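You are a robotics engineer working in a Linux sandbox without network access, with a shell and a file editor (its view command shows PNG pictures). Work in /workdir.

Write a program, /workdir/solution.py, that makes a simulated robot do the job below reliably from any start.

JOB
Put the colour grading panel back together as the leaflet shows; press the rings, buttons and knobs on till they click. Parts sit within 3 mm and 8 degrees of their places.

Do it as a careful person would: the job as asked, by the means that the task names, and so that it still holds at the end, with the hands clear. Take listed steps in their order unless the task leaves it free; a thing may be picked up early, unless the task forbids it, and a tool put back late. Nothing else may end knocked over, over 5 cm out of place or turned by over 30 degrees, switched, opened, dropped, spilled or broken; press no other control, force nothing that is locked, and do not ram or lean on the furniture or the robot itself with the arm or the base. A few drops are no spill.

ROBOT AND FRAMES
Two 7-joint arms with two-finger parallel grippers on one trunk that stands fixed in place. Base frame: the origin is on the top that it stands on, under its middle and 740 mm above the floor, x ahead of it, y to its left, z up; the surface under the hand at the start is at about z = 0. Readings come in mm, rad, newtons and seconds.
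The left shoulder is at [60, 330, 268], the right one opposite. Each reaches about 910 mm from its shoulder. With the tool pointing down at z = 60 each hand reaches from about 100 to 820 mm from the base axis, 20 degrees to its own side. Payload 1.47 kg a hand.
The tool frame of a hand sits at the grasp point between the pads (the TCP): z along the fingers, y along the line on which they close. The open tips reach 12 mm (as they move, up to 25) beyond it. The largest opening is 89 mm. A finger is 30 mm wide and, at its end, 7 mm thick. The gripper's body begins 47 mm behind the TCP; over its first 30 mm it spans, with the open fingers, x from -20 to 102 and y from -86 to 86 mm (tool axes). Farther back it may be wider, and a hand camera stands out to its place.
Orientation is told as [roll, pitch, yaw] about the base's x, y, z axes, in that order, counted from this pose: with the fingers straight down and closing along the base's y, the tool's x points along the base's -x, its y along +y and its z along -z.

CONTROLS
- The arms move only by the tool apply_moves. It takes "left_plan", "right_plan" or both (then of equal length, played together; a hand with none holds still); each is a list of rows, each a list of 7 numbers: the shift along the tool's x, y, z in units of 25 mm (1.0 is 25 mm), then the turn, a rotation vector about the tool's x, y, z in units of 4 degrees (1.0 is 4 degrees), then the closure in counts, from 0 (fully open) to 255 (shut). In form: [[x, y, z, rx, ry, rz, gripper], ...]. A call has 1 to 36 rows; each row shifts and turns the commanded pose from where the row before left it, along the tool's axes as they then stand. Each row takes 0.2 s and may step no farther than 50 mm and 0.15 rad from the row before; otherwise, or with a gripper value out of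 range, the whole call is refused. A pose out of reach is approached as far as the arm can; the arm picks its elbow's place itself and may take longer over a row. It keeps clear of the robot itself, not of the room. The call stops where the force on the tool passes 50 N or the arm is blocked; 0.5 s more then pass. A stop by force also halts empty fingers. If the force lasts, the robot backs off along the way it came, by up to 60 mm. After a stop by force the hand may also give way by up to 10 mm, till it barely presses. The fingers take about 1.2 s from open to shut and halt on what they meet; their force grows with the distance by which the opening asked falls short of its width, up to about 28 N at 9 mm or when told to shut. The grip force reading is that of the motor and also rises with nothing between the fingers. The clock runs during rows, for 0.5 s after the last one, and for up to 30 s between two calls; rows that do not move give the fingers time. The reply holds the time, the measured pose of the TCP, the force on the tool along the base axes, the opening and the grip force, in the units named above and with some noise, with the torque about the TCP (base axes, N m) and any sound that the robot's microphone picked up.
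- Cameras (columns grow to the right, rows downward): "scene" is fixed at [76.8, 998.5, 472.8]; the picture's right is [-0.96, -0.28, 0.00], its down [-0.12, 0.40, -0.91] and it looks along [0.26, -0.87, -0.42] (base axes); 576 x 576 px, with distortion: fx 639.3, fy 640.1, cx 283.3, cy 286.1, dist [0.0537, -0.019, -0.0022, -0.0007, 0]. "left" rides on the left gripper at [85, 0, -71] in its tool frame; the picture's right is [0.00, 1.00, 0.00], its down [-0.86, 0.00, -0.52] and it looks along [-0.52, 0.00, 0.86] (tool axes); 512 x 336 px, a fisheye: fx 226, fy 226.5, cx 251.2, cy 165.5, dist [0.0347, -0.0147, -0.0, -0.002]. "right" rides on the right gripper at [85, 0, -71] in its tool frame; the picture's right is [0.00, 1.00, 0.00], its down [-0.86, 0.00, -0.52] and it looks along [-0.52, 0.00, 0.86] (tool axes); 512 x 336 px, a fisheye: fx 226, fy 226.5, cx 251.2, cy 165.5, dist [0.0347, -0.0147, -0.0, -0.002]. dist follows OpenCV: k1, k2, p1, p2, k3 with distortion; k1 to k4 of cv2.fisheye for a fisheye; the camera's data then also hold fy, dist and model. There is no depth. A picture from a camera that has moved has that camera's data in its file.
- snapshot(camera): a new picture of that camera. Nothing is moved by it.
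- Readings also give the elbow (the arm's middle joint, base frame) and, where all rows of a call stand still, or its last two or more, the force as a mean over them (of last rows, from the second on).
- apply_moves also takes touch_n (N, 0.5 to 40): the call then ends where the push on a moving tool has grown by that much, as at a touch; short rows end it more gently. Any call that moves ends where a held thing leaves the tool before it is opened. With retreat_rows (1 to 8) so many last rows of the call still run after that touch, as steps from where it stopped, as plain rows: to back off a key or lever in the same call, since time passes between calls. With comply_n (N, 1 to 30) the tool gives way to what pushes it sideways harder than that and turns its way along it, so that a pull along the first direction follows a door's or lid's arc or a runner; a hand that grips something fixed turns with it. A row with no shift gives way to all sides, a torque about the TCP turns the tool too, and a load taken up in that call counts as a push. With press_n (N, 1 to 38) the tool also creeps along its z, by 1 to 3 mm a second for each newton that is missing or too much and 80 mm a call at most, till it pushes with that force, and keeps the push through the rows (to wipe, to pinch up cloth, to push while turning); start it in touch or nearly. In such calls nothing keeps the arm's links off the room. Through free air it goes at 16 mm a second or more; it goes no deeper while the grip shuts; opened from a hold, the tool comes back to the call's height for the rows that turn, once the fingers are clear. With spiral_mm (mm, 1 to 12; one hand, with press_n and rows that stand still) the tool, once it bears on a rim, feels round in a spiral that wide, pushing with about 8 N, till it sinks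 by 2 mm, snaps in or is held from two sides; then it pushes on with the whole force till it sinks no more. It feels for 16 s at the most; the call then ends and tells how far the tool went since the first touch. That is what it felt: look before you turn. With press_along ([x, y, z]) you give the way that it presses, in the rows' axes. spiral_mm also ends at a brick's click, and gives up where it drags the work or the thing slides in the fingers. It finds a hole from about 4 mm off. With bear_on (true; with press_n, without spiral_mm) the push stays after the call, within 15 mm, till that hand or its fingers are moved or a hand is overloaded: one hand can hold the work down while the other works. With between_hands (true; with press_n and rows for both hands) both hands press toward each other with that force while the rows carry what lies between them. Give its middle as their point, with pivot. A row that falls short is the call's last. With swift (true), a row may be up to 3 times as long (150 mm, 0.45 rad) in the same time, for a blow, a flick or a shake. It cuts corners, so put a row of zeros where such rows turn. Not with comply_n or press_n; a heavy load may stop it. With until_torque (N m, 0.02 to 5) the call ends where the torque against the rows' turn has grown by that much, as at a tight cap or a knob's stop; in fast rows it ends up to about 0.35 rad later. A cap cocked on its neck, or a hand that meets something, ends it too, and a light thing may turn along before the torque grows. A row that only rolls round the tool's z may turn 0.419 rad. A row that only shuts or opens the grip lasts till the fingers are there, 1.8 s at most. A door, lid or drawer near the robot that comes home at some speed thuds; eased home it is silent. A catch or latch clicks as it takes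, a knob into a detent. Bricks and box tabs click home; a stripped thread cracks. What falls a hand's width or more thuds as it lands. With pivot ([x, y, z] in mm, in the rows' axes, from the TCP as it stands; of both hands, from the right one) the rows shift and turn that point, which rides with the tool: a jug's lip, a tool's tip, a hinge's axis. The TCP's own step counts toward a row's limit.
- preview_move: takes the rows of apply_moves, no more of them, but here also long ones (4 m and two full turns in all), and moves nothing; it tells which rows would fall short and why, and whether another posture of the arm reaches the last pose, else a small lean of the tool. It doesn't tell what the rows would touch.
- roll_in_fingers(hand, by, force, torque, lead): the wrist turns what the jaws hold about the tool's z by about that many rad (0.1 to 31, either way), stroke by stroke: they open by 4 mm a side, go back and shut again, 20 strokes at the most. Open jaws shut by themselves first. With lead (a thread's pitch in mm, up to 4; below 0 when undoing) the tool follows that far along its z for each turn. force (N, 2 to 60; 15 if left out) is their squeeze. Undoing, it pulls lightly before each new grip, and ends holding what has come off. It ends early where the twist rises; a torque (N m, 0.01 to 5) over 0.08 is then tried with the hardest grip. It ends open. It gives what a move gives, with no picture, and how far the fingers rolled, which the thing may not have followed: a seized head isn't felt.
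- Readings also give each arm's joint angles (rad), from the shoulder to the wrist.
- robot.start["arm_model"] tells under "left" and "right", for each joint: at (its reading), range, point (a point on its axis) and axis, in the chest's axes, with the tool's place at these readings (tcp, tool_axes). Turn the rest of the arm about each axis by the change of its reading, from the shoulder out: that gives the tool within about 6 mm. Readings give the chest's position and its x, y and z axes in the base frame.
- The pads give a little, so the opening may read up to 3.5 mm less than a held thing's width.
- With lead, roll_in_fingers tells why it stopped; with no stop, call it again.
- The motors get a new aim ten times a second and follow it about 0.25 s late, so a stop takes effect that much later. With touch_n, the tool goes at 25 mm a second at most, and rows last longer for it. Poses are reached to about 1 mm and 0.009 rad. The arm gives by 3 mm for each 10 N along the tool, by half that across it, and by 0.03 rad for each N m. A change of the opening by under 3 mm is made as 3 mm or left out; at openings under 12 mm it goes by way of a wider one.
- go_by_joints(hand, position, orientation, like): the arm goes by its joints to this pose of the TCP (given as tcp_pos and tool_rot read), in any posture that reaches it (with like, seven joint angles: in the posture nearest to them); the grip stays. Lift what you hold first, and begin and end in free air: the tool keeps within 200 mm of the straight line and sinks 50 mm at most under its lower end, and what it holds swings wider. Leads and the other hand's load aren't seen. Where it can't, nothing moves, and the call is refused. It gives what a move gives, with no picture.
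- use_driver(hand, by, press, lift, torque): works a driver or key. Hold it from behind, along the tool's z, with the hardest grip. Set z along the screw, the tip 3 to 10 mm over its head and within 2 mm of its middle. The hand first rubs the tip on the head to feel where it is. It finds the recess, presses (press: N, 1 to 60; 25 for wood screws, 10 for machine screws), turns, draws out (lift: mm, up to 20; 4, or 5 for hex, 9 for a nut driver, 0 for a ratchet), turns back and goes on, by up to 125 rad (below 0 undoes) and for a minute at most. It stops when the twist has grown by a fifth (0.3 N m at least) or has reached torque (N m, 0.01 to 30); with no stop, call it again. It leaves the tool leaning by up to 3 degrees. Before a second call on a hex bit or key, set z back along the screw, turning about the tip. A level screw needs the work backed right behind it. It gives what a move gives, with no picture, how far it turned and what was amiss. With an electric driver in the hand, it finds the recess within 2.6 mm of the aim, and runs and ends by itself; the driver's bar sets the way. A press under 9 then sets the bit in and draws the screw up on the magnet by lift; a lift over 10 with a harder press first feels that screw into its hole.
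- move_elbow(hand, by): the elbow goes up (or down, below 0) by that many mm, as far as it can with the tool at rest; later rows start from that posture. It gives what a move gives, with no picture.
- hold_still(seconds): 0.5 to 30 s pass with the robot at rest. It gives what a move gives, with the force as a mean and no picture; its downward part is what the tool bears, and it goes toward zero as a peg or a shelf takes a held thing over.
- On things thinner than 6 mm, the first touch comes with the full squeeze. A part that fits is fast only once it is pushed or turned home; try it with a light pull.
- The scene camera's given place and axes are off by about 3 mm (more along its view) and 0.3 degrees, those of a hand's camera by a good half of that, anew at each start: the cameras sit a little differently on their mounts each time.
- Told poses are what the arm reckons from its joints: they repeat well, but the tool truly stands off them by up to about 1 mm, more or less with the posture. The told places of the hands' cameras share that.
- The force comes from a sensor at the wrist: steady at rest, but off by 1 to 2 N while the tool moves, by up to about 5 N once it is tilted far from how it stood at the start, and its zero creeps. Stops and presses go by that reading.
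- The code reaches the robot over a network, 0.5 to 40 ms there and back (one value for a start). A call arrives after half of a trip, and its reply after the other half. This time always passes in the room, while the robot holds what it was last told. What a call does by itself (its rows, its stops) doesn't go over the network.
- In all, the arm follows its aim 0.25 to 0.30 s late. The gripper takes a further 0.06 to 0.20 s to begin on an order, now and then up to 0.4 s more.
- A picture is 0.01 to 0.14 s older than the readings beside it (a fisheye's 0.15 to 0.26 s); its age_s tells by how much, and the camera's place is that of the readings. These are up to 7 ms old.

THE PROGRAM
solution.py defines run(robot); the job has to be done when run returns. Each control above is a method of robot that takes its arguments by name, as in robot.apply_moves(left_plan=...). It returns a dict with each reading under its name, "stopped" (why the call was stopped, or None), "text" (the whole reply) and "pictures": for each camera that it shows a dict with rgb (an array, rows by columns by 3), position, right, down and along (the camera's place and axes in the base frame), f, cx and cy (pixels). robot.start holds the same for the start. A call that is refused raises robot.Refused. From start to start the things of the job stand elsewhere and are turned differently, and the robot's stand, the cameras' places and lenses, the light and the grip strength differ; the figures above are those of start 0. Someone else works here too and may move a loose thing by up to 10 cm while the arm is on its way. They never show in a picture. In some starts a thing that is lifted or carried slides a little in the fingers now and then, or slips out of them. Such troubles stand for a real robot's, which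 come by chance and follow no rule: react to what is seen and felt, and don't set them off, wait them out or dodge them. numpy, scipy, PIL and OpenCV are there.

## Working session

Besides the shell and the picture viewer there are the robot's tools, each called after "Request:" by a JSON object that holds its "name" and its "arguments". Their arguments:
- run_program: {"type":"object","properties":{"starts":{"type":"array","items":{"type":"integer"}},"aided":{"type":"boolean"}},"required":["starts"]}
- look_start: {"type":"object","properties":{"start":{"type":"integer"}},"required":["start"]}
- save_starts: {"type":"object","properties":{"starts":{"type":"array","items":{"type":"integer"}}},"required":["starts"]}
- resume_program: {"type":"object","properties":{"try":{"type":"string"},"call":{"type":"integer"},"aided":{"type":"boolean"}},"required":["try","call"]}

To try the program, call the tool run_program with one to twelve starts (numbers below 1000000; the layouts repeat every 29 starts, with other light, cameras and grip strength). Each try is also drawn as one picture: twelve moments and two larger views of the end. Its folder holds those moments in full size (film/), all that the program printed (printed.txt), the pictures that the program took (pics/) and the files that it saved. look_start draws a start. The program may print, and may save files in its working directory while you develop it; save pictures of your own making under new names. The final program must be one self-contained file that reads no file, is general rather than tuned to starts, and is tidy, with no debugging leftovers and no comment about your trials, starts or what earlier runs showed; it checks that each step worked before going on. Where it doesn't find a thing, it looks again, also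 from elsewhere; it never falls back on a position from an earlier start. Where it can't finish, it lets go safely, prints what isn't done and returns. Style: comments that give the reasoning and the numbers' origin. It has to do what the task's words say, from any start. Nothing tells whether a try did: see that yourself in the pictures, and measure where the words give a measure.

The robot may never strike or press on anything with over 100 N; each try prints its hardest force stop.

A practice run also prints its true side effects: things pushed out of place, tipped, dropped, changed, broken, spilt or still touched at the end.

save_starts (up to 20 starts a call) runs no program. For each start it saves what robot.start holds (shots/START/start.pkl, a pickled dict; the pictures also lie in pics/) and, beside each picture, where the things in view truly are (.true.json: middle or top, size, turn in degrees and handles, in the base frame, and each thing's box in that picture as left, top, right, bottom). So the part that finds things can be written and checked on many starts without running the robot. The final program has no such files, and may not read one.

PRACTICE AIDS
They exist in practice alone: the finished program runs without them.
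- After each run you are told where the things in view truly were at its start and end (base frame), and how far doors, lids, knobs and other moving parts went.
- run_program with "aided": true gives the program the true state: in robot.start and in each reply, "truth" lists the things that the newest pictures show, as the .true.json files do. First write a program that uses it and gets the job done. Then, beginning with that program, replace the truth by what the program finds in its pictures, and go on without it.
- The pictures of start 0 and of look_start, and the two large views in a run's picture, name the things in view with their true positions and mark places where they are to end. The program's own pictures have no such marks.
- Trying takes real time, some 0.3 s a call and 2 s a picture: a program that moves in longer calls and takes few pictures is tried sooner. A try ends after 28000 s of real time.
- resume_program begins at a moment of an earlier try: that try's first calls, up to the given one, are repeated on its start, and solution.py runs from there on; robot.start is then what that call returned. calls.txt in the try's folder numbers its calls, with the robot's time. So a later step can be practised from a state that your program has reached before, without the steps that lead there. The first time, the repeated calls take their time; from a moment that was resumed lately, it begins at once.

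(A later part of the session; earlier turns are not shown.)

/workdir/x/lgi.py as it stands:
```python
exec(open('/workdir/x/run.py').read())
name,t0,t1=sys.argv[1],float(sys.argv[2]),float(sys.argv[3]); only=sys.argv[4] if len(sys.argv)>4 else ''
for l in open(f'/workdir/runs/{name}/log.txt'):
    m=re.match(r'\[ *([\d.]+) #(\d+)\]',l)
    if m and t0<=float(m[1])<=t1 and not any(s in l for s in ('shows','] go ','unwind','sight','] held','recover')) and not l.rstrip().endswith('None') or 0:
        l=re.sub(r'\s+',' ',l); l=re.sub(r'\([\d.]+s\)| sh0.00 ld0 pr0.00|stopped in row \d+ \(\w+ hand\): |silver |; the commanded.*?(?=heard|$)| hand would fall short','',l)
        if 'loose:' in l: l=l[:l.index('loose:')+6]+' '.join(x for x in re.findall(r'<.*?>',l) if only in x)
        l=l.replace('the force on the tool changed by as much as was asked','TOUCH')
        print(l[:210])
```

```bash
cd /workdir && python3 x/lgi.py 024_start47 80 260 ball | head -50; echo; cat runs/024_start46/printed.txt | head -20; python3 x/lgi.py 024_start46 330 1400 ring | head -70
```

```text
[ 83.1 #48] examine left <orange ball [237. 323.7 32.3] T0 sh0.43 ld98 pr1.14> -> <orange ball [236.3 324.8 32.3] T0 sh0.58 ld124 pr1.14>  
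[ 92.0 #55] pick left <orange ball [236.3 324.8 32.3] T0 sh0.58 ld124 pr1.14> <seat orange ball 114> -> <grasp <[239.5 323.8 51.2] y162 l10> w44.0 o57.0 dTrue>  
[ 95.8 #57] INJECT orange ball 11 36 [188.6 174. 110.8] 
[ 98.6 #58] !! orange ball: the orange ball has slipped out of the fingers 
[ 106.5 #62] loose:<white ball [444.4 345.3 32.3] T0 sh0.53 ld100 pr1.08> <teal ball [358.8 435. 32.3] T0 sh0.45 ld93 pr0.98> <orange ball [172. 233.7 22. ] T0 sh0.44 ld51 pr0.98>
[ 106.5 #62] hunt <seat orange ball 114> [188.5 174.1 110.7] -> None  
[ 115.9 #65] examine left <orange ball [172. 233.7 22. ] T0 sh0.44 ld51 pr0.98> -> <orange ball [171.7 233.3 22. ] T0 sh0.50 ld106 pr0.98>  
[ 115.9 #65] TRUE orange trackball [173.0, 233.0, 29.0] T 84 
[ 120.4 #69] !! orange ball: the orange ball has moved 
[ 130.9 #75] examine left <orange ball [168.1 241.5 22. ] T0 sh0.29 ld34 pr0.98> -> <orange ball [173.4 232. 22. ] T0 sh0.48 ld95 pr0.98>  
[ 130.9 #75] TRUE orange trackball [173.0, 233.0, 29.0] T 84 
[ 134.4 #79] !! orange ball: the orange ball has moved 
[ 143.6 #85] examine left <orange ball [163.2 233.3 22. ] T0 sh0.30 ld35 pr0.98> -> <orange ball [171.8 232.6 22. ] T0 sh0.50 ld102 pr0.98>  
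[ 143.6 #85] TRUE orange trackball [173.0, 233.0, 29.0] T 84 
[ 146.4 #89] !! orange ball: the orange ball has moved 
[ 155.6 #95] examine left <orange ball [161.9 233.2 22. ] T0 sh0.31 ld33 pr0.98> -> <orange ball [172.2 232.5 22. ] T0 sh0.47 ld92 pr0.98>  
[ 155.6 #95] TRUE orange trackball [173.0, 233.0, 29.0] T 84 
[ 158.4 #99] !! orange ball: the orange ball has moved 
[ 167.6 #105] examine left <orange ball [162.3 233.2 22. ] T0 sh0.30 ld33 pr0.98> -> <orange ball [172. 232.6 22. ] T0 sh0.49 ld89 pr0.98>  
[ 167.6 #105] TRUE orange trackball [173.0, 233.0, 29.0] T 84 
[ 170.4 #109] !! orange ball: the orange ball has moved 
[ 179.5 #115] examine left <orange ball [162.5 233. 22. ] T0 sh0.30 ld33 pr0.98> -> <orange ball [172.3 233.3 22. ] T0 sh0.50 ld91 pr0.98>  
[ 179.5 #115] TRUE orange trackball [173.0, 233.0, 29.0] T 84 
[ 182.3 #119] !! orange ball: the orange ball has moved 
[ 191.3 #125] examine left <orange ball [162.3 233.2 22. ] T0 sh0.29 ld32 pr0.98> -> <orange ball [172.1 232.7 22. ] T0 sh0.50 ld91 pr0.98>  
[ 191.3 #125] TRUE orange trackball [173.0, 233.0, 29.0] T 84 
[ 194.2 #129] !! orange ball: the orange ball has moved 
[ 203.3 #135] examine left <orange ball [162.3 232.2 22. ] T0 sh0.27 ld30 pr0.98> -> <orange ball [172.2 232.1 22. ] T0 sh0.49 ld89 pr0.98>  
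[ 203.3 #135] TRUE orange trackball [173.0, 233.0, 29.0] T 84 
[ 206.1 #139] !! orange ball: the orange ball has moved 
[ 213.7 #145] examine left <white ball [444.4 345.3 32.3] T0 sh0.53 ld100 pr1.08> -> <white ball [444.8 344.5 32.3] T0 sh0.56 ld121 pr1.08>  
[ 221.5 #152] pick left <white ball [444.8 344.5 32.3] T0 sh0.56 ld121 pr1.08> <seat white ball 0> -> <grasp <[444.8 344.5 51.4] y-167 l0> w44.0 o57.0 dTrue>  
[ 229.6 #155] INJECT white ball 30 34 [294.5 98.6 93.2] 
[ 232.6 #156] !! white ball: the white ball has slipped out of the fingers 
[ 240.7 #162] loose:<teal ball [358.8 435. 32.3] T0 sh0.45 ld93 pr0.98> <white ball [293.9 99.7 42. ] T0 sh0.00 ld0 pr1.50> <orange ball [168.1 237.3 22. ] T0 sh0.35 ld29 pr0.96>
[ 240.7 #162] hunt <seat white ball 0> [294.3 98.7 93.1] -> None  
[ 256.4 #165] examine left <teal ball [358.8 435. 32.3] T0 sh0.45 ld93 pr0.98> -> <teal ball [359.2 434.3 32.3] T0 sh0.55 ld120 pr1.00>  

orange ball: the orange ball has slipped out of the fingers
white ball: the white ball has slipped out of the fingers
teal ball: the teal ball has slipped out of the fingers
silver ring: the silver ring has slipped out of the fingers
silver ring: the silver ring has moved
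silver ring: the silver ring is no longer where it was
silver ring: the silver ring has slipped out of the fingers
silver ring: the silver ring is no longer where it was
silver ring: the left hand finds no way there
silver ring: the left hand finds no way there
silver ring: the left hand finds no way there
silver ring: the left hand finds no way there
silver ring: the left hand finds no way there
silver ring: the left hand finds no way there
silver ring: the left hand finds no way there
silver ring: the left hand finds no way there
silver ring: the left hand finds no way there
silver ring: the left hand finds no way there
silver ring: the left hand finds no way there
silver ring: the left hand finds no way there
[ 334.0 #181] loose:<ring [537.2 698.9 6.5] T0 sh-0.04 ld0 pr0.27> <ring [443.3 447.6 16.8] T0 sh0.40 ld42 pr0.71> <ring [271.2 432.9 16.8] T0 sh0.47 ld21 pr1.13> <ring [352.6 334. 16.8] T180 sh0.38 ld52 pr1.08
[ 334.0 #181] hunt <seat ring 114> [330.6 185.4 111.1] -> None  
[ 349.0 #184] examine left <ring [271.2 432.9 16.8] T0 sh0.47 ld21 pr1.13> -> <ring [270.3 434.7 16.8] T0 sh0.52 ld136 pr1.13>  
[ 357.8 #191] pick left <ring [270.3 434.7 16.8] T0 sh0.52 ld136 pr1.13> <seat ring 114> -> <grasp <[270.3 434.7 35.7] y-76 l0> w57.99999999999999 o71.0 dTrue>  
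[ 368.3 #196] call left {'touch_n': 5} [293.1, -13.7, 74.9] F [-0.6, 0.6, 0.8] w 58.5 TOUCH
[ 377.1 #197] call left {'press_n': 12, 'spiral_mm': 4} [289.6, -15.7, 69.7] F [-0.4, 0.3, 1.7] w 58.5 it sank and bears again, or is held from two sides
[ 387.0 #203] call left {'touch_n': 25, 'retreat_rows': 1} [290.5, -14.9, 88.3] F [-0.5, 0.2, 0.2] w 41.3 None heard: snap 
[ 388.0 #204] press_home left <seat ring 114> [290.6 -15.2 50.6] -> True  
[ 388.0 #204] insert left <seat ring 114> -> True  
[ 396.6 #211] examine left <ring [352.6 334. 16.8] T180 sh0.38 ld52 pr1.08> -> <ring [351.7 335.6 16.8] T180 sh0.27 ld37 pr1.08>  
[ 405.1 #215] !! ring: the ring has moved 
[ 418.0 #224] examine left <ring [352.6 334.2 20.4] T173 sh0.27 ld2 pr1.08> -> <ring [351.8 335.6 16.8] T180 sh0.28 ld44 pr1.08>  
[ 432.5 #231] pick left <ring [351.8 335.6 16.8] T180 sh0.28 ld44 pr1.08> <seat ring 0> -> <grasp <[346. 346.5 37.2] y118 l60> w58.000000000000014 o71.00000000000001 dFalse>  
[ 449.4 #237] set_down left <seat ring 0> -> None  
[ 452.8 #240] !! ring: the ring is no longer where it was 
[ 460.3 #246] loose:<ring [537.2 698.9 6.5] T0 sh-0.04 ld0 pr0.27> <ring [442.5 448.2 16.8] T0 sh0.47 ld53 pr1.31>
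[ 468.4 #249] loose:<ring [537.2 698.9 6.5] T0 sh-0.04 ld0 pr0.27> <ring [442.8 448.1 16.8] T0 sh0.47 ld96 pr1.38> <ring [243.5 506.5 16.8] T180 sh0.22 ld30 pr0.94>
[ 468.4 #249] hunt <seat ring 0> [264.5 465.9 16.8] -> None  
[ 472.1 #252] examine left <ring [442.8 448.1 16.8] T0 sh0.47 ld96 pr1.38> -> <ring [442.7 447.6 16.8] T0 sh0.52 ld141 pr1.38>  
[ 480.6 #259] pick left <ring [442.7 447.6 16.8] T0 sh0.52 ld141 pr1.38> <seat ring 0> -> <grasp <[442.7 447.6 35.7] y-136 l0> w58.00000000000003 o71.00000000000003 dTrue>  
[ 486.1 #261] INJECT ring 19 23 [294.2 99.7 92.8] 
[ 489.1 #262] !! ring: the ring has slipped out of the fingers 
[ 497.3 #268] loose:<ring [537.2 698.9 6.5] T0 sh-0.04 ld0 pr0.27> <ring [243.5 506.5 16.8] T180 sh0.22 ld30 pr0.94> <ring [313.7 146. 56. ] T6 sh0.38 ld111 pr1.25>
[ 497.3 #268] hunt <seat ring 0> [294.2 99.8 92.8] -> None  
[ 515.5 #274] examine left <ring [313.7 146. 56. ] T6 sh0.38 ld111 pr1.25> -> <ring [313.8 147.1 53.8] T4 sh0.37 ld219 pr1.25>  
[ 525.7 #281] pick left <ring [313.8 147.1 53.8] T4 sh0.37 ld219 pr1.25> <seat ring 0> -> <grasp <[313.5 147.3 72.7] y-119 l1> w58.0 o71.0 dFalse>  
[ 546.2 #288] set_down left <seat ring 0> -> None  
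[ 558.6 #294] examine right <ring [ 389.8 -180.5 16.8] T0 sh0.00 ld0 pr1.50> -> <ring [ 391.8 -180.7 16.8] T0 sh0.55 ld137 pr1.50>  
[ 567.2 #301] pick right <ring [ 391.8 -180.7 16.8] T0 sh0.55 ld137 pr1.50> <seat ring 0> -> <grasp <[ 391.8 -180.7 35.7] y-163 l0> w58.0 o71.0 dTrue>  
[ 577.2 #306] call right {'touch_n': 5} [293.7, 101.0, 71.3] F [-0.2, -0.2, 0.3] w 58.5 TOUCH
[ 587.4 #312] call right {'touch_n': 25, 'retreat_rows': 1} [293.5, 100.5, 88.7] F [-0.3, 0.0, -0.5] w 41.3 None heard: snap 
[ 588.4 #313] press_home right <seat ring 0> [293.4 100.6 52.3] -> True  
[ 588.4 #313] insert right <seat ring 0> -> True  
[ 599.1 #322] examine left <ring [243.5 506.5 16.8] T180 sh0.22 ld30 pr0.94> -> <ring [243.6 506.9 16.8] T180 sh0.29 ld34 pr0.94>  
[ 610.1 #329] pick left <ring [243.6 506.9 16.8] T180 sh0.29 ld34 pr0.94> <seat ring -114> -> <grasp <[249.6 496. 37.2] y-61 l60> w58.000000000000036 o71.00000000000003 dFalse>  
[ 626.6 #335] set_down left <seat ring -114> -> None  
[ 632.1 #338] !! ring: the ring is no longer where it was 
[ 638.1 #344] loose:<ring [537.2 698.9 6.5] T0 sh-0.04 ld0 pr0.27> <ring [489.7 425.7 16.8] T0 sh0.37 ld3 pr0.85>
[ 638.1 #344] hunt <seat ring -114> [455.3 443.6 16.8] -> None  
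[ 640.8 #347] examine left <ring [489.7 425.7 16.8] T0 sh0.37 ld3 pr0.85> -> <ring [490.1 423.2 5.8] T0 sh0.47 ld37 pr0.92>  
[ 640.8 #347] TRUE trackball ring [490.0, 424.0, 17.0] T 180 
[ 640.8 #347] !! ring: the left hand finds no way there 
[ 676.7 #353] examine left <ring [490.1 423.2 5.8] T0 sh0.47 ld37 pr0.92> -> <ring [489.5 423.8 5.5] T0 sh0.47 ld42 pr0.92>  
[ 676.7 #353] TRUE trackball ring [490.0, 424.0, 17.0] T 180 
[ 676.7 #353] !! ring: the left hand finds no way there 
[ 712.9 #359] examine left <ring [489.5 423.8 5.5] T0 sh0.47 ld42 pr0.92> -> <ring [489.7 423.8 6. ] T0 sh0.48 ld50 pr0.93>  
[ 712.9 #359] TRUE trackball ring [490.0, 424.0, 17.0] T 180 
[ 712.9 #359] !! ring: the left hand finds no way there 
[ 745.7 #365] examine left <ring [489.7 423.8 6. ] T0 sh0.48 ld50 pr0.93> -> <ring [489.8 424. 5.9] T0 sh0.48 ld55 pr0.93>  
[ 745.7 #365] TRUE trackball ring [490.0, 424.0, 17.0] T 180 
[ 745.7 #365] !! ring: the left hand finds no way there 
[ 778.0 #371] examine left <ring [489.8 424. 5.9] T0 sh0.48 ld55 pr0.93> -> <ring [490.5 423.7 6.1] T0 sh0.49 ld49 pr0.94>  
[ 778.0 #371] TRUE trackball ring [490.0, 424.0, 17.0] T 180 
[ 778.0 #371] !! ring: the left hand finds no way there 
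[ 813.3 #377] examine left <ring [490.5 423.7 6.1] T0 sh0.49 ld49 pr0.94> -> <ring [489.7 423.6 6. ] T0 sh0.48 ld48 pr0.94>  
[ 813.3 #377] TRUE trackball ring [490.0, 424.0, 17.0] T 180 
[ 813.3 #377] !! ring: the left hand finds no way there 
[ 849.3 #383] examine left <ring [489.7 423.6 6. ] T0 sh0.48 ld48 pr0.94> -> <ring [489.6 423.9 5. ] T0 sh0.48 ld36 pr0.94>  
[ 849.3 #383] TRUE trackball ring [490.0, 424.0, 17.0] T 180 
[ 849.3 #383] !! ring: the left hand finds no way there 
[ 884.2 #389] examine left <ring [489.6 423.9 5. ] T0 sh0.48 ld36 pr0.94> -> <ring [490.4 423.4 6.1] T0 sh0.49 ld43 pr0.94>  
[ 884.2 #389] TRUE trackball ring [490.0, 424.0, 17.0] T 180 
[ 884.2 #389] !! ring: the left hand finds no way there 
[ 923.6 #401] examine left <ring [490.4 423.4 6.1] T0 sh0.49 ld43 pr0.94> -> <ring [489.7 423.1 5.7] T0 sh0.48 ld39 pr0.94>  
[ 923.6 #401] TRUE trackball ring [490.0, 424.0, 17.0] T 180 
[ 923.6 #401] !! ring: the left hand finds no way there 
[ 957.5 #407] examine left <ring [489.7 423.1 5.7] T0 sh0.48 ld39 pr0.94> -> <ring [489.9 423.5 5.7] T0 sh0.49 ld55 pr0.94>  
[ 957.5 #407] TRUE trackball ring [490.0, 424.0, 17.0] T 180 
[ 957.5 #407] !! ring: the left hand finds no way there 
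[ 990.9 #413] examine left <ring [489.9 423.5 5.7] T0 sh0.49 ld55 pr0.94> -> <ring [489.7 424. 5.5] T0 sh0.46 ld38 pr0.94>  Exception ignored on flushing sys.stdout:
BrokenPipeError: [Errno 32] Broken pipe
```

```bash
cd /workdir && cat x/sh.py x/crop.py; sed -n '/#229\]/,/#241\]/p' runs/024_start46/log.txt | cut -c1-250; python3 x/sh.py 024_start46 228 236 239 245 334 347
```

```text
# sh.py run call[:x,y,z] ... : montage of logged views
exec(open('/workdir/x/run.py').read())
tiles=[]
for a in sys.argv[1:]:
    if 'start' in a: V,room=loadrun(a); continue
    v=at(V,int(a)); im=bgr(v); cv2.putText(im,str(v.call),(4,16),0,0.6,(0,255,255),2); tiles.append(im)
n=2 if len(tiles)<=4 else 3
while len(tiles)%n: tiles.append(tiles[0]*0)
cv2.imwrite('/workdir/v/a.png',np.vstack([np.hstack(tiles[i:i+n]) for i in range(0,len(tiles),n)]))
# crop.py run x,y,z size calls... : enlarged crops round a point
exec(open('/workdir/x/run.py').read())
tiles=[]
for a in sys.argv[1:]:
    if 'start' in a: V,room=loadrun(a); continue
    if ',' in a: pt=np.array(a.split(','),float); continue
    v=at(V,int(a)); px=v.project(pt); r=max(20,int(40*v.focal[0]/norm(v.eye-pt)))
    im=cv2.resize(cv2.getRectSubPix(bgr(v),(2*r,2*r),tuple(map(float,px))),(256,256),interpolation=cv2.INTER_CUBIC)
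    cv2.putText(im,str(v.call),(4,16),0,0.6,(0,0,255),2); tiles.append(im)
while len(tiles)%4: tiles.append(tiles[0]*0)
cv2.imwrite('/workdir/v/a.png',np.vstack([np.hstack(tiles[i:i+4]) for i in range(0,len(tiles),4)]))
[ 429.8 #229]   call left {'touch_n': 4.5} [346.3, 346.0, 36.2] F [-0.3, 0.2, 0.4] w 70.6 None
[ 432.5 #231] pick left <silver ring [351.8 335.6  16.8] T180 sh0.28 ld44 pr1.08> <seat silver ring 0> -> <grasp <[346.  346.5  37.2] y118 l60> w58.000000000000014 o71.00000000000001 dFalse> (2.6s)
[ 443.8 #234] go left -> <[276.7 446.1  77.1] y120 l62> [-0.4, 0.1, 0.6, 2.6, -0.8, 1.4, -0.3] (0.0s)
[ 447.2 #235]   call left {'touch_n': 3.5} [276.1, 446.0, 76.8] F [-0.8, 0.4, 0.0] w 58.1 None
[ 449.4 #237] set_down left <seat silver ring 0> -> None (0.1s)
[ 452.8 #239] go left -> <[190.8 508.1  95. ] y150 l0> [-0.7, -0.8, -0.3, 3.1, -0.3, 0.8, -1.2] (0.0s)
[ 452.8 #240] !! silver ring: the silver ring is no longer where it was
[ 457.9 #243] recover left <seat silver ring 0> -> None (0.0s)
[ 460.3 #245] go left -> <[284.5 383.2 150. ] y-76 l0> [-0.9, -1.0, 0.6, 2.9, 0.6, 1.2, 1.1] (0.0s)
[ 460.3 #246] shows <seat silver ring -114> -> False (0.0s)
[ 460.3 #246] shows <seat silver ring 0> -> False (0.0s)
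[ 460.3 #246] loose: <blue knob [ 499.  -272.8   18.8] T0 sh0.47 ld10 pr1.34> <silver knob [ 508.1 -172.1   18.8] T0 sh0.41 ld8 pr1.31> <silver knob [ 466.4 -122.    18.8] T0 sh0.41 ld9 pr1.30> <red knob [ 386.9 -275.8   18.8] T0 sh0.41 ld7 pr1.22> <
[ 468.4 #248] go left -> <[350.5 384.3 150. ] y-106 l0> [-0.9, -0.6, 0.7, 2.7, 0.5, 1.0, 0.7] (0.0s)
[ 468.4 #249] shows <seat silver ring -114> -> False (0.0s)
[ 468.4 #249] shows <seat silver ring 0> -> False (0.0s)
[ 468.4 #249] loose: <blue knob [ 499.  -272.8   18.8] T0 sh0.47 ld10 pr1.34> <silver knob [ 508.1 -172.1   18.8] T0 sh0.41 ld8 pr1.31> <silver knob [ 466.4 -122.    18.8] T0 sh0.41 ld9 pr1.30> <red knob [ 386.9 -275.8   18.8] T0 sh0.41 ld7 pr1.22> <
[ 468.4 #249] hunt <seat silver ring 0> [264.5 465.9  16.8] -> None (8.5s)
[ 472.1 #251] go left -> <[381.3 389.4  95. ] y-136 l0> [-0.9, -0.3, 0.7, 2.7, 0.3, 0.7, 0.3] (0.0s)
[ 472.1 #252] examine left <silver ring [442.8 448.1  16.8] T0 sh0.47 ld96 pr1.38> -> <silver ring [442.7 447.6  16.8] T0 sh0.52 ld141 pr1.38> (0.2s)
[ 474.2 #254] go left -> <grasp <[442.7 447.6  35.7] y-136 l0> w58.00000000000003 o71.00000000000003 dTrue> [-1.0, 0.0, 0.7, 2.5, -0.0, 0.6, 0.5] (0.1s)
[ 477.7 #257]   call left {'touch_n': 4.5} [442.4, 448.0, 35.6] F [-0.6, 0.1, 0.4] w 70.6 None
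[ 480.6 #259] pick left <silver ring [442.7 447.6  16.8] T0 sh0.52 ld141 pr1.38> <seat silver ring 0> -> <grasp <[442.7 447.6  35.7] y-136 l0> w58.00000000000003 o71.00000000000003 dTrue> (0.7s)
[ 486.1 #261] INJECT silver ring 19 23 [294.2  99.7  92.8]
[ 489.1 #262] !! silver ring: the silver ring has slipped out of the fingers
[ 494.2 #265] recover left <seat silver ring 0> -> None (0.0s)
[ 497.3 #267] go left -> <[235.2 161.  150. ] y134 l0> [0.2, -0.9, 0.6, 2.9, 0.5, 1.1, -0.5] (0.0s)
[ 497.3 #268] shows <seat silver ring -114> -> False (0.0s)
[ 497.3 #268] shows <seat silver ring 0> -> False (0.0s)
[ 497.3 #268] loose: <blue knob [ 499.  -272.8   18.8] T0 sh0.47 ld10 pr1.34> <silver knob [ 508.1 -172.1   18.8] T0 sh0.41 ld8 pr1.31> <silver knob [ 466.4 -122.    18.8] T0 sh0.41 ld9 pr1.30> <red knob [ 386.9 -275.8   18.8] T0 sh0.41 ld7 pr1.22> <
[ 497.3 #268] hunt <seat silver ring 0> [294.2  99.8  92.8] -> None (13.7s)
[ 512.2 #270] go left -> <[255.1 207.6  95. ] y134 l0> [0.1, -0.8, 0.6, 3.0, 0.5, 0.9, -0.6] (0.0s)
[ 515.5 #273] go left -> <[217.  148.9  95. ] y-136 l0> [0.0, -1.0, 1.0, 2.9, 0.9, 1.1, 1.0] (0.0s)
[ 515.5 #274] examine left <silver ring [313.7 146.   56. ] T6 sh0.38 ld111 pr1.25> -> <silver ring [313.8 147.1  53.8] T4 sh0.37 ld219 pr1.25> (0.6s)
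[ 517.6 #276] go left -> <grasp <[313.5 147.3  72.7] y-119 l1> w58.0 o71.0 dFalse> [-0.4, -0.7, 1.1, 2.7, 0.8, 1.0, 1.1] (0.1s)
[ 521.4 #279]   call left {'touch_n': 4.5} [313.9, 147.2, 72.5] F [-0.6, 0.0, 0.3] w 70.6 None
[ 525.7 #281]   call left {'touch_n': 6} [313.2, 146.7, 92.4] F [-0.7, 0.5, -0.1] w 58.5 None
[ 525.7 #281] pick left <silver ring [313.8 147.1  53.8] T4 sh0.37 ld219 pr1.25> <seat silver ring 0> -> <grasp <[313.5 147.3  72.7] y-119 l1> w58.0 o71.0 dFalse> (1.0s)
[ 540.4 #285] go left -> <[ 388.7 -180.1   35.6] y180 l6> [-1.5, -0.8, 2.3, 1.7, 0.6, 0.9, 0.7] (0.1s)
[ 544.0 #286]   call left {'touch_n': 3.5} [387.9, -180.5, 35.7] F [-0.6, 0.1, -0.1] w 58.5 None
[ 546.2 #288] set_down left <seat silver ring 0> -> None (0.2s)
[ 556.0 #291] unwind left <[260. 520. 260.] y-136 l0> -> True [-0.6, -0.7, -0.2, 2.6, -0.1, 1.3, 0.1] (0.0s)
[ 558.6 #293] go right -> <[ 308.3 -204.6   95. ] y-164 l0> [0.3, -0.4, 0.2, 2.9, 0.1, 0.7, 0.1] (0.0s)
[ 558.6 #294] examine right <silver ring [ 389.8 -180.5   16.8] T0 sh0.00 ld0 pr1.50> -> <silver ring [ 391.8 -180.7   16.8] T0 sh0.55 ld137 pr1.50> (0.2s)
[ 560.7 #296] go right -> <grasp <[ 391.8 -180.7   35.7] y-163 l0> w58.0 o71.0 dTrue> [0.3, -0.1, 0.2, 2.6, 0.0, 0.6, 0.1] (0.1s)
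[ 564.3 #299]   call right {'touch_n': 4.5} [392.3, -180.3, 35.7] F [-0.1, 0.0, -0.2] w 71.0 None
[ 567.2 #301] pick right <silver ring [ 391.8 -180.7   16.8] T0 sh0.55 ld137 pr1.50> <seat silver ring 0> -> <grasp <[ 391.8 -180.7   35.7] y-163 l0> w58.0 o71.0 dTrue> (0.8s)
[ 571.9 #303] go right -> <[293.6 100.8  69.8] y-123 l0> [0.6, 0.3, 0.5, 2.1, -0.2, 0.8, 0.2] (0.0s)
[ 571.9 #304] sight True [339.38  99.32] 269.15 d [-0.02 -1.01] labels 6
[ 571.9 #304] held ring [-0.5  0.  19. ] seen (array([ 0.3,  0.6, -0.9]), 'perp 0.7', 'T0') TRUE [-0.3 -0.8  0.3] T0
[ 577.2 #306]   call right {'touch_n': 5} [293.7, 101.0, 71.3] F [-0.2, -0.2, 0.3] w 58.5 stopped in row 17 (right hand): the force on the tool changed by as much as was asked; the commanded pose now 
[ 587.4 #312]   call right {'touch_n': 25, 'retreat_rows': 1} [293.5, 100.5, 88.7] F [-0.3, 0.0, -0.5] w 41.3 None heard: snap
[ 588.4 #313] press_home right <seat silver ring 0> [293.4 100.6  52.3] -> True (0.0s)
[ 588.4 #313] insert right <seat silver ring 0> -> True (0.3s)
[ 595.2 #316] unwind right <[ 260. -520.  260.] y136 l0> -> True [-0.6, -0.7, -0.2, 2.6, -0.1, 1.3, 0.1] (0.0s)
[ 597.6 #318] go left -> <[263.3 423.9  95. ] y-77 l0> [-0.6, -0.7, 0.3, 3.0, 0.2, 0.8, 1.2] (0.0s)
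[ 599.1 #321] go left -> <[228.6 484.5  95. ] y-76 l0> [-0.8, -0.7, 0.1, 3.0, 0.1, 0.8, 1.0] (0.0s)
[ 599.1 #322] examine left <silver ring [243.5 506.5  16.8] T180 sh0.22 ld30 pr0.94> -> <silver ring [243.6 506.9  16.8] T180 sh0.29 ld34 pr0.94> (0.6s)
[ 603.5 #324] go left -> <grasp <[249.6 496.   37.2] y-61 l60> w58.000000000000036 o71.00000000000003 dFalse> [-1.6, -0.6, 1.9, 2.7, -0.3, 0.9, 2.4] (0.8s)
[ 607.2 #327]   call left {'touch_n': 4.5} [249.6, 495.7, 37.5] F [-0.7, 0.5, 0.3] w 70.6 None
[ 610.1 #329] pick left <silver ring [243.6 506.9  16.8] T180 sh0.29 ld34 pr0.94> <seat silver ring -114> -> <grasp <[249.6 496.   37.2] y-61 l60> w58.000000000000036 o71.00000000000003 dFalse> (1.6s)
[ 621.0 #332] go left -> <[434.  456.2  77.1] y-30 l62> [-0.3, 0.1, -0.5, 2.7, 1.6, 1.0, 0.5] (0.0s)
[ 624.4 #333]   call left {'touch_n': 3.5} [434.4, 455.8, 77.0] F [-0.4, 0.3, 0.5] w 58.5 None
[ 626.6 #335] set_down left <seat silver ring -114> -> None (0.2s)
[ 632.1 #337] go left -> <[381.6 401.4  95. ] y-150 l0> [-0.3, -0.2, 0.1, 2.7, 0.1, 0.7, 0.3] (0.0s)
[ 632.1 #338] !! silver ring: the silver ring is no longer where it was
[ 636.3 #341] recover left <seat silver ring -114> -> None (0.0s)
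[ 638.1 #343] go left -> <[372.6 423.9 150. ] y-167 l0> [-0.2, -0.4, -0.0, 2.7, -0.0, 0.9, -0.0] (0.0s)
[ 638.1 #344] shows <seat silver ring -114> -> False (0.0s)
[ 638.1 #344] loose: <blue knob [ 499.  -272.8   18.8] T0 sh0.47 ld10 pr1.34> <silver knob [ 508.1 -172.1   18.8] T0 sh0.41 ld8 pr1.31> <silver knob [ 466.4 -122.    18.8] T0 sh0.41 ld9 pr1.30> <red knob [ 386.9 -275.8   18.8] T0 sh0.41 ld7 pr1.22> <
[ 638.1 #344] hunt <seat silver ring -114> [455.3 443.6  16.8] -> None (1.5s)
[ 640.8 #346] go left -> <[407.  405.9  95. ] y-167 l0> [-0.2, -0.1, -0.0, 2.6, 0.0, 0.7, 0.0] (0.0s)
[ 640.8 #347] examine left <silver ring [489.7 425.7  16.8] T0 sh0.37 ld3 pr0.85> -> <silver ring [490.1 423.2   5.8] T0 sh0.47 ld37 pr0.92> (0.2s)
[ 640.8 #347]   TRUE trackball ring [490.0, 424.0, 17.0] T 180
[ 640.8 #347] !! silver ring: the left hand finds no way there
[ 674.5 #350] recover left <seat silver ring -114> -> None (0.0s)
[ 676.7 #352] go left -> <[407.4 403.4  95. ] y-167 l0> [-0.2, -0.1, -0.0, 2.6, -0.0, 0.7, 0.0] (0.0s)
[ 676.7 #353] examine left <silver ring [490.1 423.2   5.8] T0 sh0.47 ld37 pr0.92> -> <silver ring [489.5 423.8   5.5] T0 sh0.47 ld42 pr0.92> (0.2s)
[ 676.7 #353]   TRUE trackball ring [490.0, 424.0, 17.0] T 180
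[ 676.7 #353] !! silver ring: the left hand finds no way there
[ 710.7 #356] recover left <seat silver ring -114> -> None (0.0s)
[ 712.9 #358] go left -> <[406.8 404.   95. ] y-167 l0> [-0.2, -0.1, -0.0, 2.6, -0.0, 0.7, 0.0] (0.0s)
[ 712.9 #359] examine left <silver ring [489.5 423.8   5.5] T0 sh0.47 ld42 pr0.92> -> <silver ring [489.7 423.8   6. ] T0 sh0.48 ld50 pr0.93> (0.2s)
[ 712.9 #359]   TRUE trackball ring [490.0, 424.0, 17.0] T 180
[ 712.9 #359] !! silver ring: the left hand finds no way there
[ 743.6 #362] recover left <seat silver ring -114> -> None (0.0s)
[ 745.7 #364] go left -> <[407.  404.1  95. ] y-167 l0> [-0.2, -0.1, -0.1, 2.6, -0.0, 0.7, 0.0] (0.0s)
[ 745.7 #365] examine left <silver ring [489.7 423.8   6. ] T0 sh0.48 ld50 pr0.93> -> <silver ring [489.8 424.    5.9] T0 sh0.48 ld55 pr0.93> (0.2s)
[ 745.7 #365]   TRUE trackball ring [490.0, 424.0, 17.0] T 180
[ 745.7 #365] !! silver ring: the left hand finds no way there
[ 775.9 #368] recover left <seat silver ring -114> -> None (0.0s)
[ 778.0 #370] go left -> <[407.2 404.1  95. ] y-166 l0> [-0.1, -0.1, -0.1, 2.6, -0.0, 0.7, 0.0] (0.0s)
[ 778.0 #371] examine left <silver ring [489.8 424.    5.9] T0 sh0.48 ld55 pr0.93> -> <silver ring [490.5 423.7   6.1] T0 sh0.49 ld49 pr0.94> (0.2s)
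[ 778.0 #371]   TRUE trackball ring [490.0, 424.0, 17.0] T 180
[ 778.0 #371] !! silver ring: the left hand finds no way there
[ 811.2 #374] recover left <seat silver ring -114> -> None (0.0s)
[ 813.3 #376] go left -> <[407.9 403.7  95. ] y-166 l0> [-0.1, -0.1, -0.1, 2.6, -0.0, 0.7, 0.1] (0.0s)
[ 813.3 #377] examine left <silver ring [490.5 423.7   6.1] T0 sh0.49 ld49 pr0.94> -> <silver ring [489.7 423.6   6. ] T0 sh0.48 ld48 pr0.94> (0.3s)
[ 813.3 #377]   TRUE trackball ring [490.0, 424.0, 17.0] T 180
[ 813.3 #377] !! silver ring: the left hand finds no way there
[ 847.3 #380] recover left <seat silver ring -114> -> None (0.0s)
[ 849.3 #382] go left -> <[407.1 403.6  95. ] y-166 l0> [-0.1, -0.2, -0.1, 2.6, -0.0, 0.7, 0.0] (0.0s)
[ 849.3 #383] examine left <silver ring [489.7 423.6   6. ] T0 sh0.48 ld48 pr0.94> -> <silver ring [489.6 423.9   5. ] T0 sh0.48 ld36 pr0.94> (0.2s)
[ 849.3 #383]   TRUE trackball ring [490.0, 424.0, 17.0] T 180
[ 849.3 #383] !! silver ring: the left hand finds no way there
[ 882.2 #386] recover left <seat silver ring -114> -> None (0.0s)
[ 884.2 #388] go left -> <[407.  404.1  95. ] y-166 l0> [-0.1, -0.1, -0.1, 2.6, -0.0, 0.7, 0.1] (0.0s)
[ 884.2 #389] examine left <silver ring [489.6 423.9   5. ] T0 sh0.48 ld36 pr0.94> -> <silver ring [490.4 423.4   6.1] T0 sh0.49 ld43 pr0.94> (0.2s)
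[ 884.2 #389]   TRUE trackball ring [490.0, 424.0, 17.0] T 180
[ 884.2 #389] !! silver ring: the left hand finds no way there
[ 916.4 #392] recover left <seat silver ring -114> -> None (0.0s)
[ 919.0 #394] go left -> <[269.1 208.3 130. ] y164 l0> [0.3, -0.7, 0.2, 2.9, 0.2, 0.9, 0.1] (0.0s)
[ 919.0 #395] sight True [338.72  99.09] 269.54 d [-0.66 -0.24] labels 5
[ 920.7 #397] go left -> <[289.6  75.8 130. ] y133 l0> [0.5, -0.3, 0.3, 2.6, 0.1, 0.8, -0.1] (0.0s)
[ 920.7 #398] sight True [338.14 100.08] 269.43 d [-0.58  0.99] labels 8
[ 920.7 #398] shows <seat teal ball -114> -> True (0.0s)
[ 920.7 #398] shows <seat silver ring 0> -> True (0.0s)
[ 920.7 #398] shows <seat silver ring 114> -> True (0.0s)
[ 923.6 #400] go left -> <[407.7 403.6  95. ] y-167 l0> [-0.1, -0.1, -0.1, 2.6, -0.0, 0.7, 0.0] (0.0s)
[ 923.6 #401] examine left <silver ring [490.4 423.4   6.1] T0 sh0.49 ld43 pr0.94> -> <silver ring [489.7 423.1   5.7] T0 sh0.48 ld39 pr0.94> (0.2s)
[ 923.6 #401]   TRUE trackball ring [490.0, 424.0, 17.0] T 180
[ 923.6 #401] !! silver ring: the left hand finds no way there
[ 955.4 #404] recover left <seat silver ring -114> -> None (0.0s)
[ 957.5 #406] go left -> <[407.1 402.9  95. ] y-166 l0> [-0.1, -0.1, -0.1, 2.6, -0.0, 0.7, 0.1] (0.0s)
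[ 957.5 #407] examine left <silver ring [489.7 423.1   5.7] T0 sh0.48 ld39 pr0.94> -> <silver ring [489.9 423.5   5.7] T0 sh0.49 ld55 pr0.94> (0.2s)
[ 957.5 #407]   TRUE trackball ring [490.0, 424.0, 17.0] T 180
[ 957.5 #407] !! silver ring: the left hand finds no way there
[ 988.7 #410] recover left <seat silver ring -114> -> None (0.0s)
[ 990.9 #412] go left -> <[407.2 403.6  95. ] y-166 l0> [-0.1, -0.2, -0.2, 2.6, -0.0, 0.7, 0.1] (0.0s)
[ 990.9 #413] examine left <silver ring [489.9 423.5   5.7] T0 sh0.49 ld55 pr0.94> -> <silver ring [489.7 424.    5.5] T0 sh0.46 ld38 pr0.94> (0.2s)
[ 990.9 #413]   TRUE trackball ring [490.0, 424.0, 17.0] T 180
[ 990.9 #413] !! silver ring: the left hand finds no way there
[1023.8 #416] recover left <seat silver ring -114> -> None (0.0s)
[1025.9 #418] go left -> <[407.1 403.9  95. ] y-166 l0> [-0.0, -0.2, -0.2, 2.6, -0.0, 0.7, 0.1] (0.0s)
[1025.9 #419] examine left <silver ring [489.7 424.    5.5] T0 sh0.46 ld38 pr0.94> -> <silver ring [489.9 423.8   6.3] T0 sh0.48 ld62 pr0.94> (0.2s)
[1025.9 #419]   TRUE trackball ring [490.0, 424.0, 17.0] T 180
[1025.9 #419] !! silver ring: the left hand finds no way there
[1061.7 #424] unwind left <[260. 520. 260.] y-136 l0> -> True [-0.6, -0.7, -0.2, 2.6, -0.1, 1.3, 0.1] (0.0s)
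[1061.7 #424] recover left <seat silver ring -114> -> None (0.0s)
[1063.7 #426] go left -> <[407.2 404.1  95. ] y-167 l0> [-0.2, -0.1, 0.0, 2.6, 0.0, 0.7, 0.0] (0.0s)
[1063.7 #427] examine left <silver ring [489.9 423.8   6.3] T0 sh0.48 ld62 pr0.94> -> <silver ring [489.7 423.7   5.4] T0 sh0.47 ld43 pr0.94> (0.2s)
[1063.7 #427]   TRUE trackball ring [490.0, 424.0, 17.0] T 180
[1063.7 #427] !! silver ring: the left hand finds no way there
[1097.7 #430] recover left <seat silver ring -114> -> None (0.0s)
[1099.8 #432] go left -> <[407.  403.8  95. ] y-166 l0> [-0.2, -0.1, 0.0, 2.6, 0.0, 0.7, 0.0] (0.0s)
[1099.8 #433] examine left <silver ring [489.7 423.7   5.4] T0 sh0.47 ld43 pr0.94> -> <silver ring [489.8 423.7   5.8] T0 sh0.48 ld58 pr0.94> (0.3s)
[1099.8 #433]   TRUE trackball ring [490.0, 424.0, 17.0] T 180
[1099.8 #433] !! silver ring: the left hand finds no way there
[1133.8 #436] recover left <seat silver ring -114> -> None (0.0s)
[1135.8 #438] go left -> <[407.1 403.9  95. ] y-167 l0> [-0.2, -0.1, 0.0, 2.6, -0.0, 0.7, 0.0] (0.0s)
[1135.8 #439] examine left <silver ring [489.8 423.7   5.8] T0 sh0.48 ld58 pr0.94> -> <silver ring [489.6 423.8   5.7] T0 sh0.48 ld46 pr0.94> (0.2s)
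[1135.8 #439]   TRUE trackball ring [490.0, 424.0, 17.0] T 180
[1135.8 #439] !! silver ring: the left hand finds no way there
[1169.8 #442] recover left <seat silver ring -114> -> None (0.0s)
[1171.9 #444] go left -> <[407.  403.9  95. ] y-166 l0> [-0.2, -0.2, -0.0, 2.6, -0.0, 0.7, 0.0] (0.0s)
[1171.9 #445] examine left <silver ring [489.6 423.8   5.7] T0 sh0.48 ld46 pr0.94> -> <silver ring [490.4 423.9   6. ] T0 sh0.47 ld46 pr0.94> (0.2s)
[1171.9 #445]   TRUE trackball ring [490.0, 424.0, 17.0] T 180
[1171.9 #445] !! silver ring: the left hand finds no way there
[1205.1 #448] recover left <seat silver ring -114> -> None (0.0s)
[1207.2 #450] go left -> <[407.7 404.2  95. ] y-167 l0> [-0.2, -0.1, -0.1, 2.6, -0.0, 0.7, 0.0] (0.0s)
[1207.2 #451] examine left <silver ring [490.4 423.9   6. ] T0 sh0.47 ld46 pr0.94> -> <silver ring [489.6 423.7   5.6] T0 sh0.47 ld33 pr0.94> (0.3s)
[1207.2 #451]   TRUE trackball ring [490.0, 424.0, 17.0] T 180
[1207.2 #451] !! silver ring: the left hand finds no way there
[1241.2 #454] recover left <seat silver ring -114> -> None (0.0s)
[1243.8 #456] go left -> <[267.5 209.1 130. ] y164 l0> [0.3, -0.7, 0.3, 2.9, 0.2, 0.9, 0.1] (0.0s)
[1243.8 #457] sight True [337.53  99.  ] 269.36 d [-0.61 -1.07] labels 5
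[1245.6 #459] go left -> <[288.1  75.6 130. ] y133 l0> [0.4, -0.3, 0.4, 2.6, 0.2, 0.8, -0.1] (0.0s)
[1245.6 #460] sight True [337.66  99.68] 269.27 d [0.13 0.67] labels 7
[1245.6 #460] shows <seat teal ball -114> -> True (0.0s)
[1245.6 #460] shows <seat silver ring 0> -> True (0.0s)
[1245.6 #460] shows <seat silver ring 114> -> True (0.0s)
[1248.3 #462] go left -> <[406.9 404.   95. ] y-167 l0> [-0.2, -0.1, -0.0, 2.6, -0.0, 0.7, 0.0] (0.0s)
[1248.3 #463] examine left <silver ring [489.6 423.7   5.6] T0 sh0.47 ld33 pr0.94> -> <silver ring [489.5 423.2   5.5] T0 sh0.48 ld39 pr0.94> (0.2s)
[1248.3 #463]   TRUE trackball ring [490.0, 424.0, 17.0] T 180
[1248.3 #463] !! silver ring: the left hand finds no way there
[1282.4 #466] recover left <seat silver ring -114> -> None (0.0s)
[1284.5 #468] go left -> <[406.9 403.3  95. ] y-166 l0> [-0.2, -0.1, -0.0, 2.6, -0.0, 0.7, 0.0] (0.0s)
[1284.5 #469] examine left <silver ring [489.5 423.2   5.5] T0 sh0.48 ld39 pr0.94> -> <silver ring [489.6 423.5   5.7] T0 sh0.49 ld54 pr0.94> (0.2s)
[1284.5 #469]   TRUE trackball ring [490.0, 424.0, 17.0] T 180
[1284.5 #469] !! silver ring: the left hand finds no way there
[1314.2 #471] !! Traceback (most recent call last):
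  File "solution.py", line 2166, in fill
    self.attempt(seat, self.candidates(seat)[0], failed, shunned)
    ~~~~~~~~~~~~^^^^^^^^^^^^^^^^^^^^^^^^^^^^^^^^^^^^^^^^^^^^^^^^^
  File "solution.py", line 2155, in attempt
    if not (self.pick(hand, part, seat, failed).direct and self.insert(hand, seat)):
            ~~~~~~~~~^^^^^^^^^^^^^^^^^^^^^^^^^^
  File "solution.py", line 2260, in w
    r = fn(*a, **k)
  File "solution.py", line 1916, in pick
    grasp = self.go(hand, choices(), lambda g: g.opening, lambda g: [g.pose.back(HOVER), g.pose])
  File "solution.py", line 2260, in w
    r = fn(*a, **k)
  File "solution.py", line 1703, in go
    raise NoWay(hand)
<run_path>.NoWay: the left hand finds no way there

During handling of the above exception, another exception occurred:

Traceback (most recent call last):
  File "solution.py", line 2323, in run
    try: (globals().get('experiment') or _run0)(_Robot(robot))
         ~~~~~~~~~~~~~~~~~~~~~~~~~~~~~~~~~~~~~~^^^^^^^^^^^^^^^
  File "solution.py", line 2227, in run
    job.assemble()
    ~~~~~~~~~~~~^^
  File "solution.py", line 2207, in assemble
    self.fill(seat)
    ~~~~~~~~~^^^^^^
  File "solution.py", line 2175, in fill
    self.recover(hand, seat)
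    ~~~~~~~~~~~~^^^^^^^^^^^^
  File "solution.py", line 2260, in w
    r = fn(*a, **k)
  File "solution.py", line 2123, in recover
    hand.move([hand.aim.back(25)], exact=False)
    ~~~~~~~~~^^^^^^^^^^^^^^^^^^^^^^^^^^^^^^^^^^
  File "solution.py", line 2351, in _mv
    return _mv0(self, poses, exact)
  File "solution.py", line 1312, in move
    stopped = self.play(rows[first:first + 36])["stopped"]
              ~~~~~~~~~^^^^^^^^^^^^^^^^^^^^^^^^
  File "solution.py", line 1288, in play
    reply = self.robot.apply_moves(**{self.name + "_plan": rows}, **options)
  File "solution.py", line 2311, in w
    if _CLK[0] > _LIMIT[0]: raise RuntimeError('DEV clock limit')
                            ^^^^^^^^^^^^^^^^^^^^^^^^^^^^^^^^^^^^^
RuntimeError: DEV clock limit

[1314.2 #471] !! clock 1314 calls 471 pics 94 real 2692 cpu 699
```

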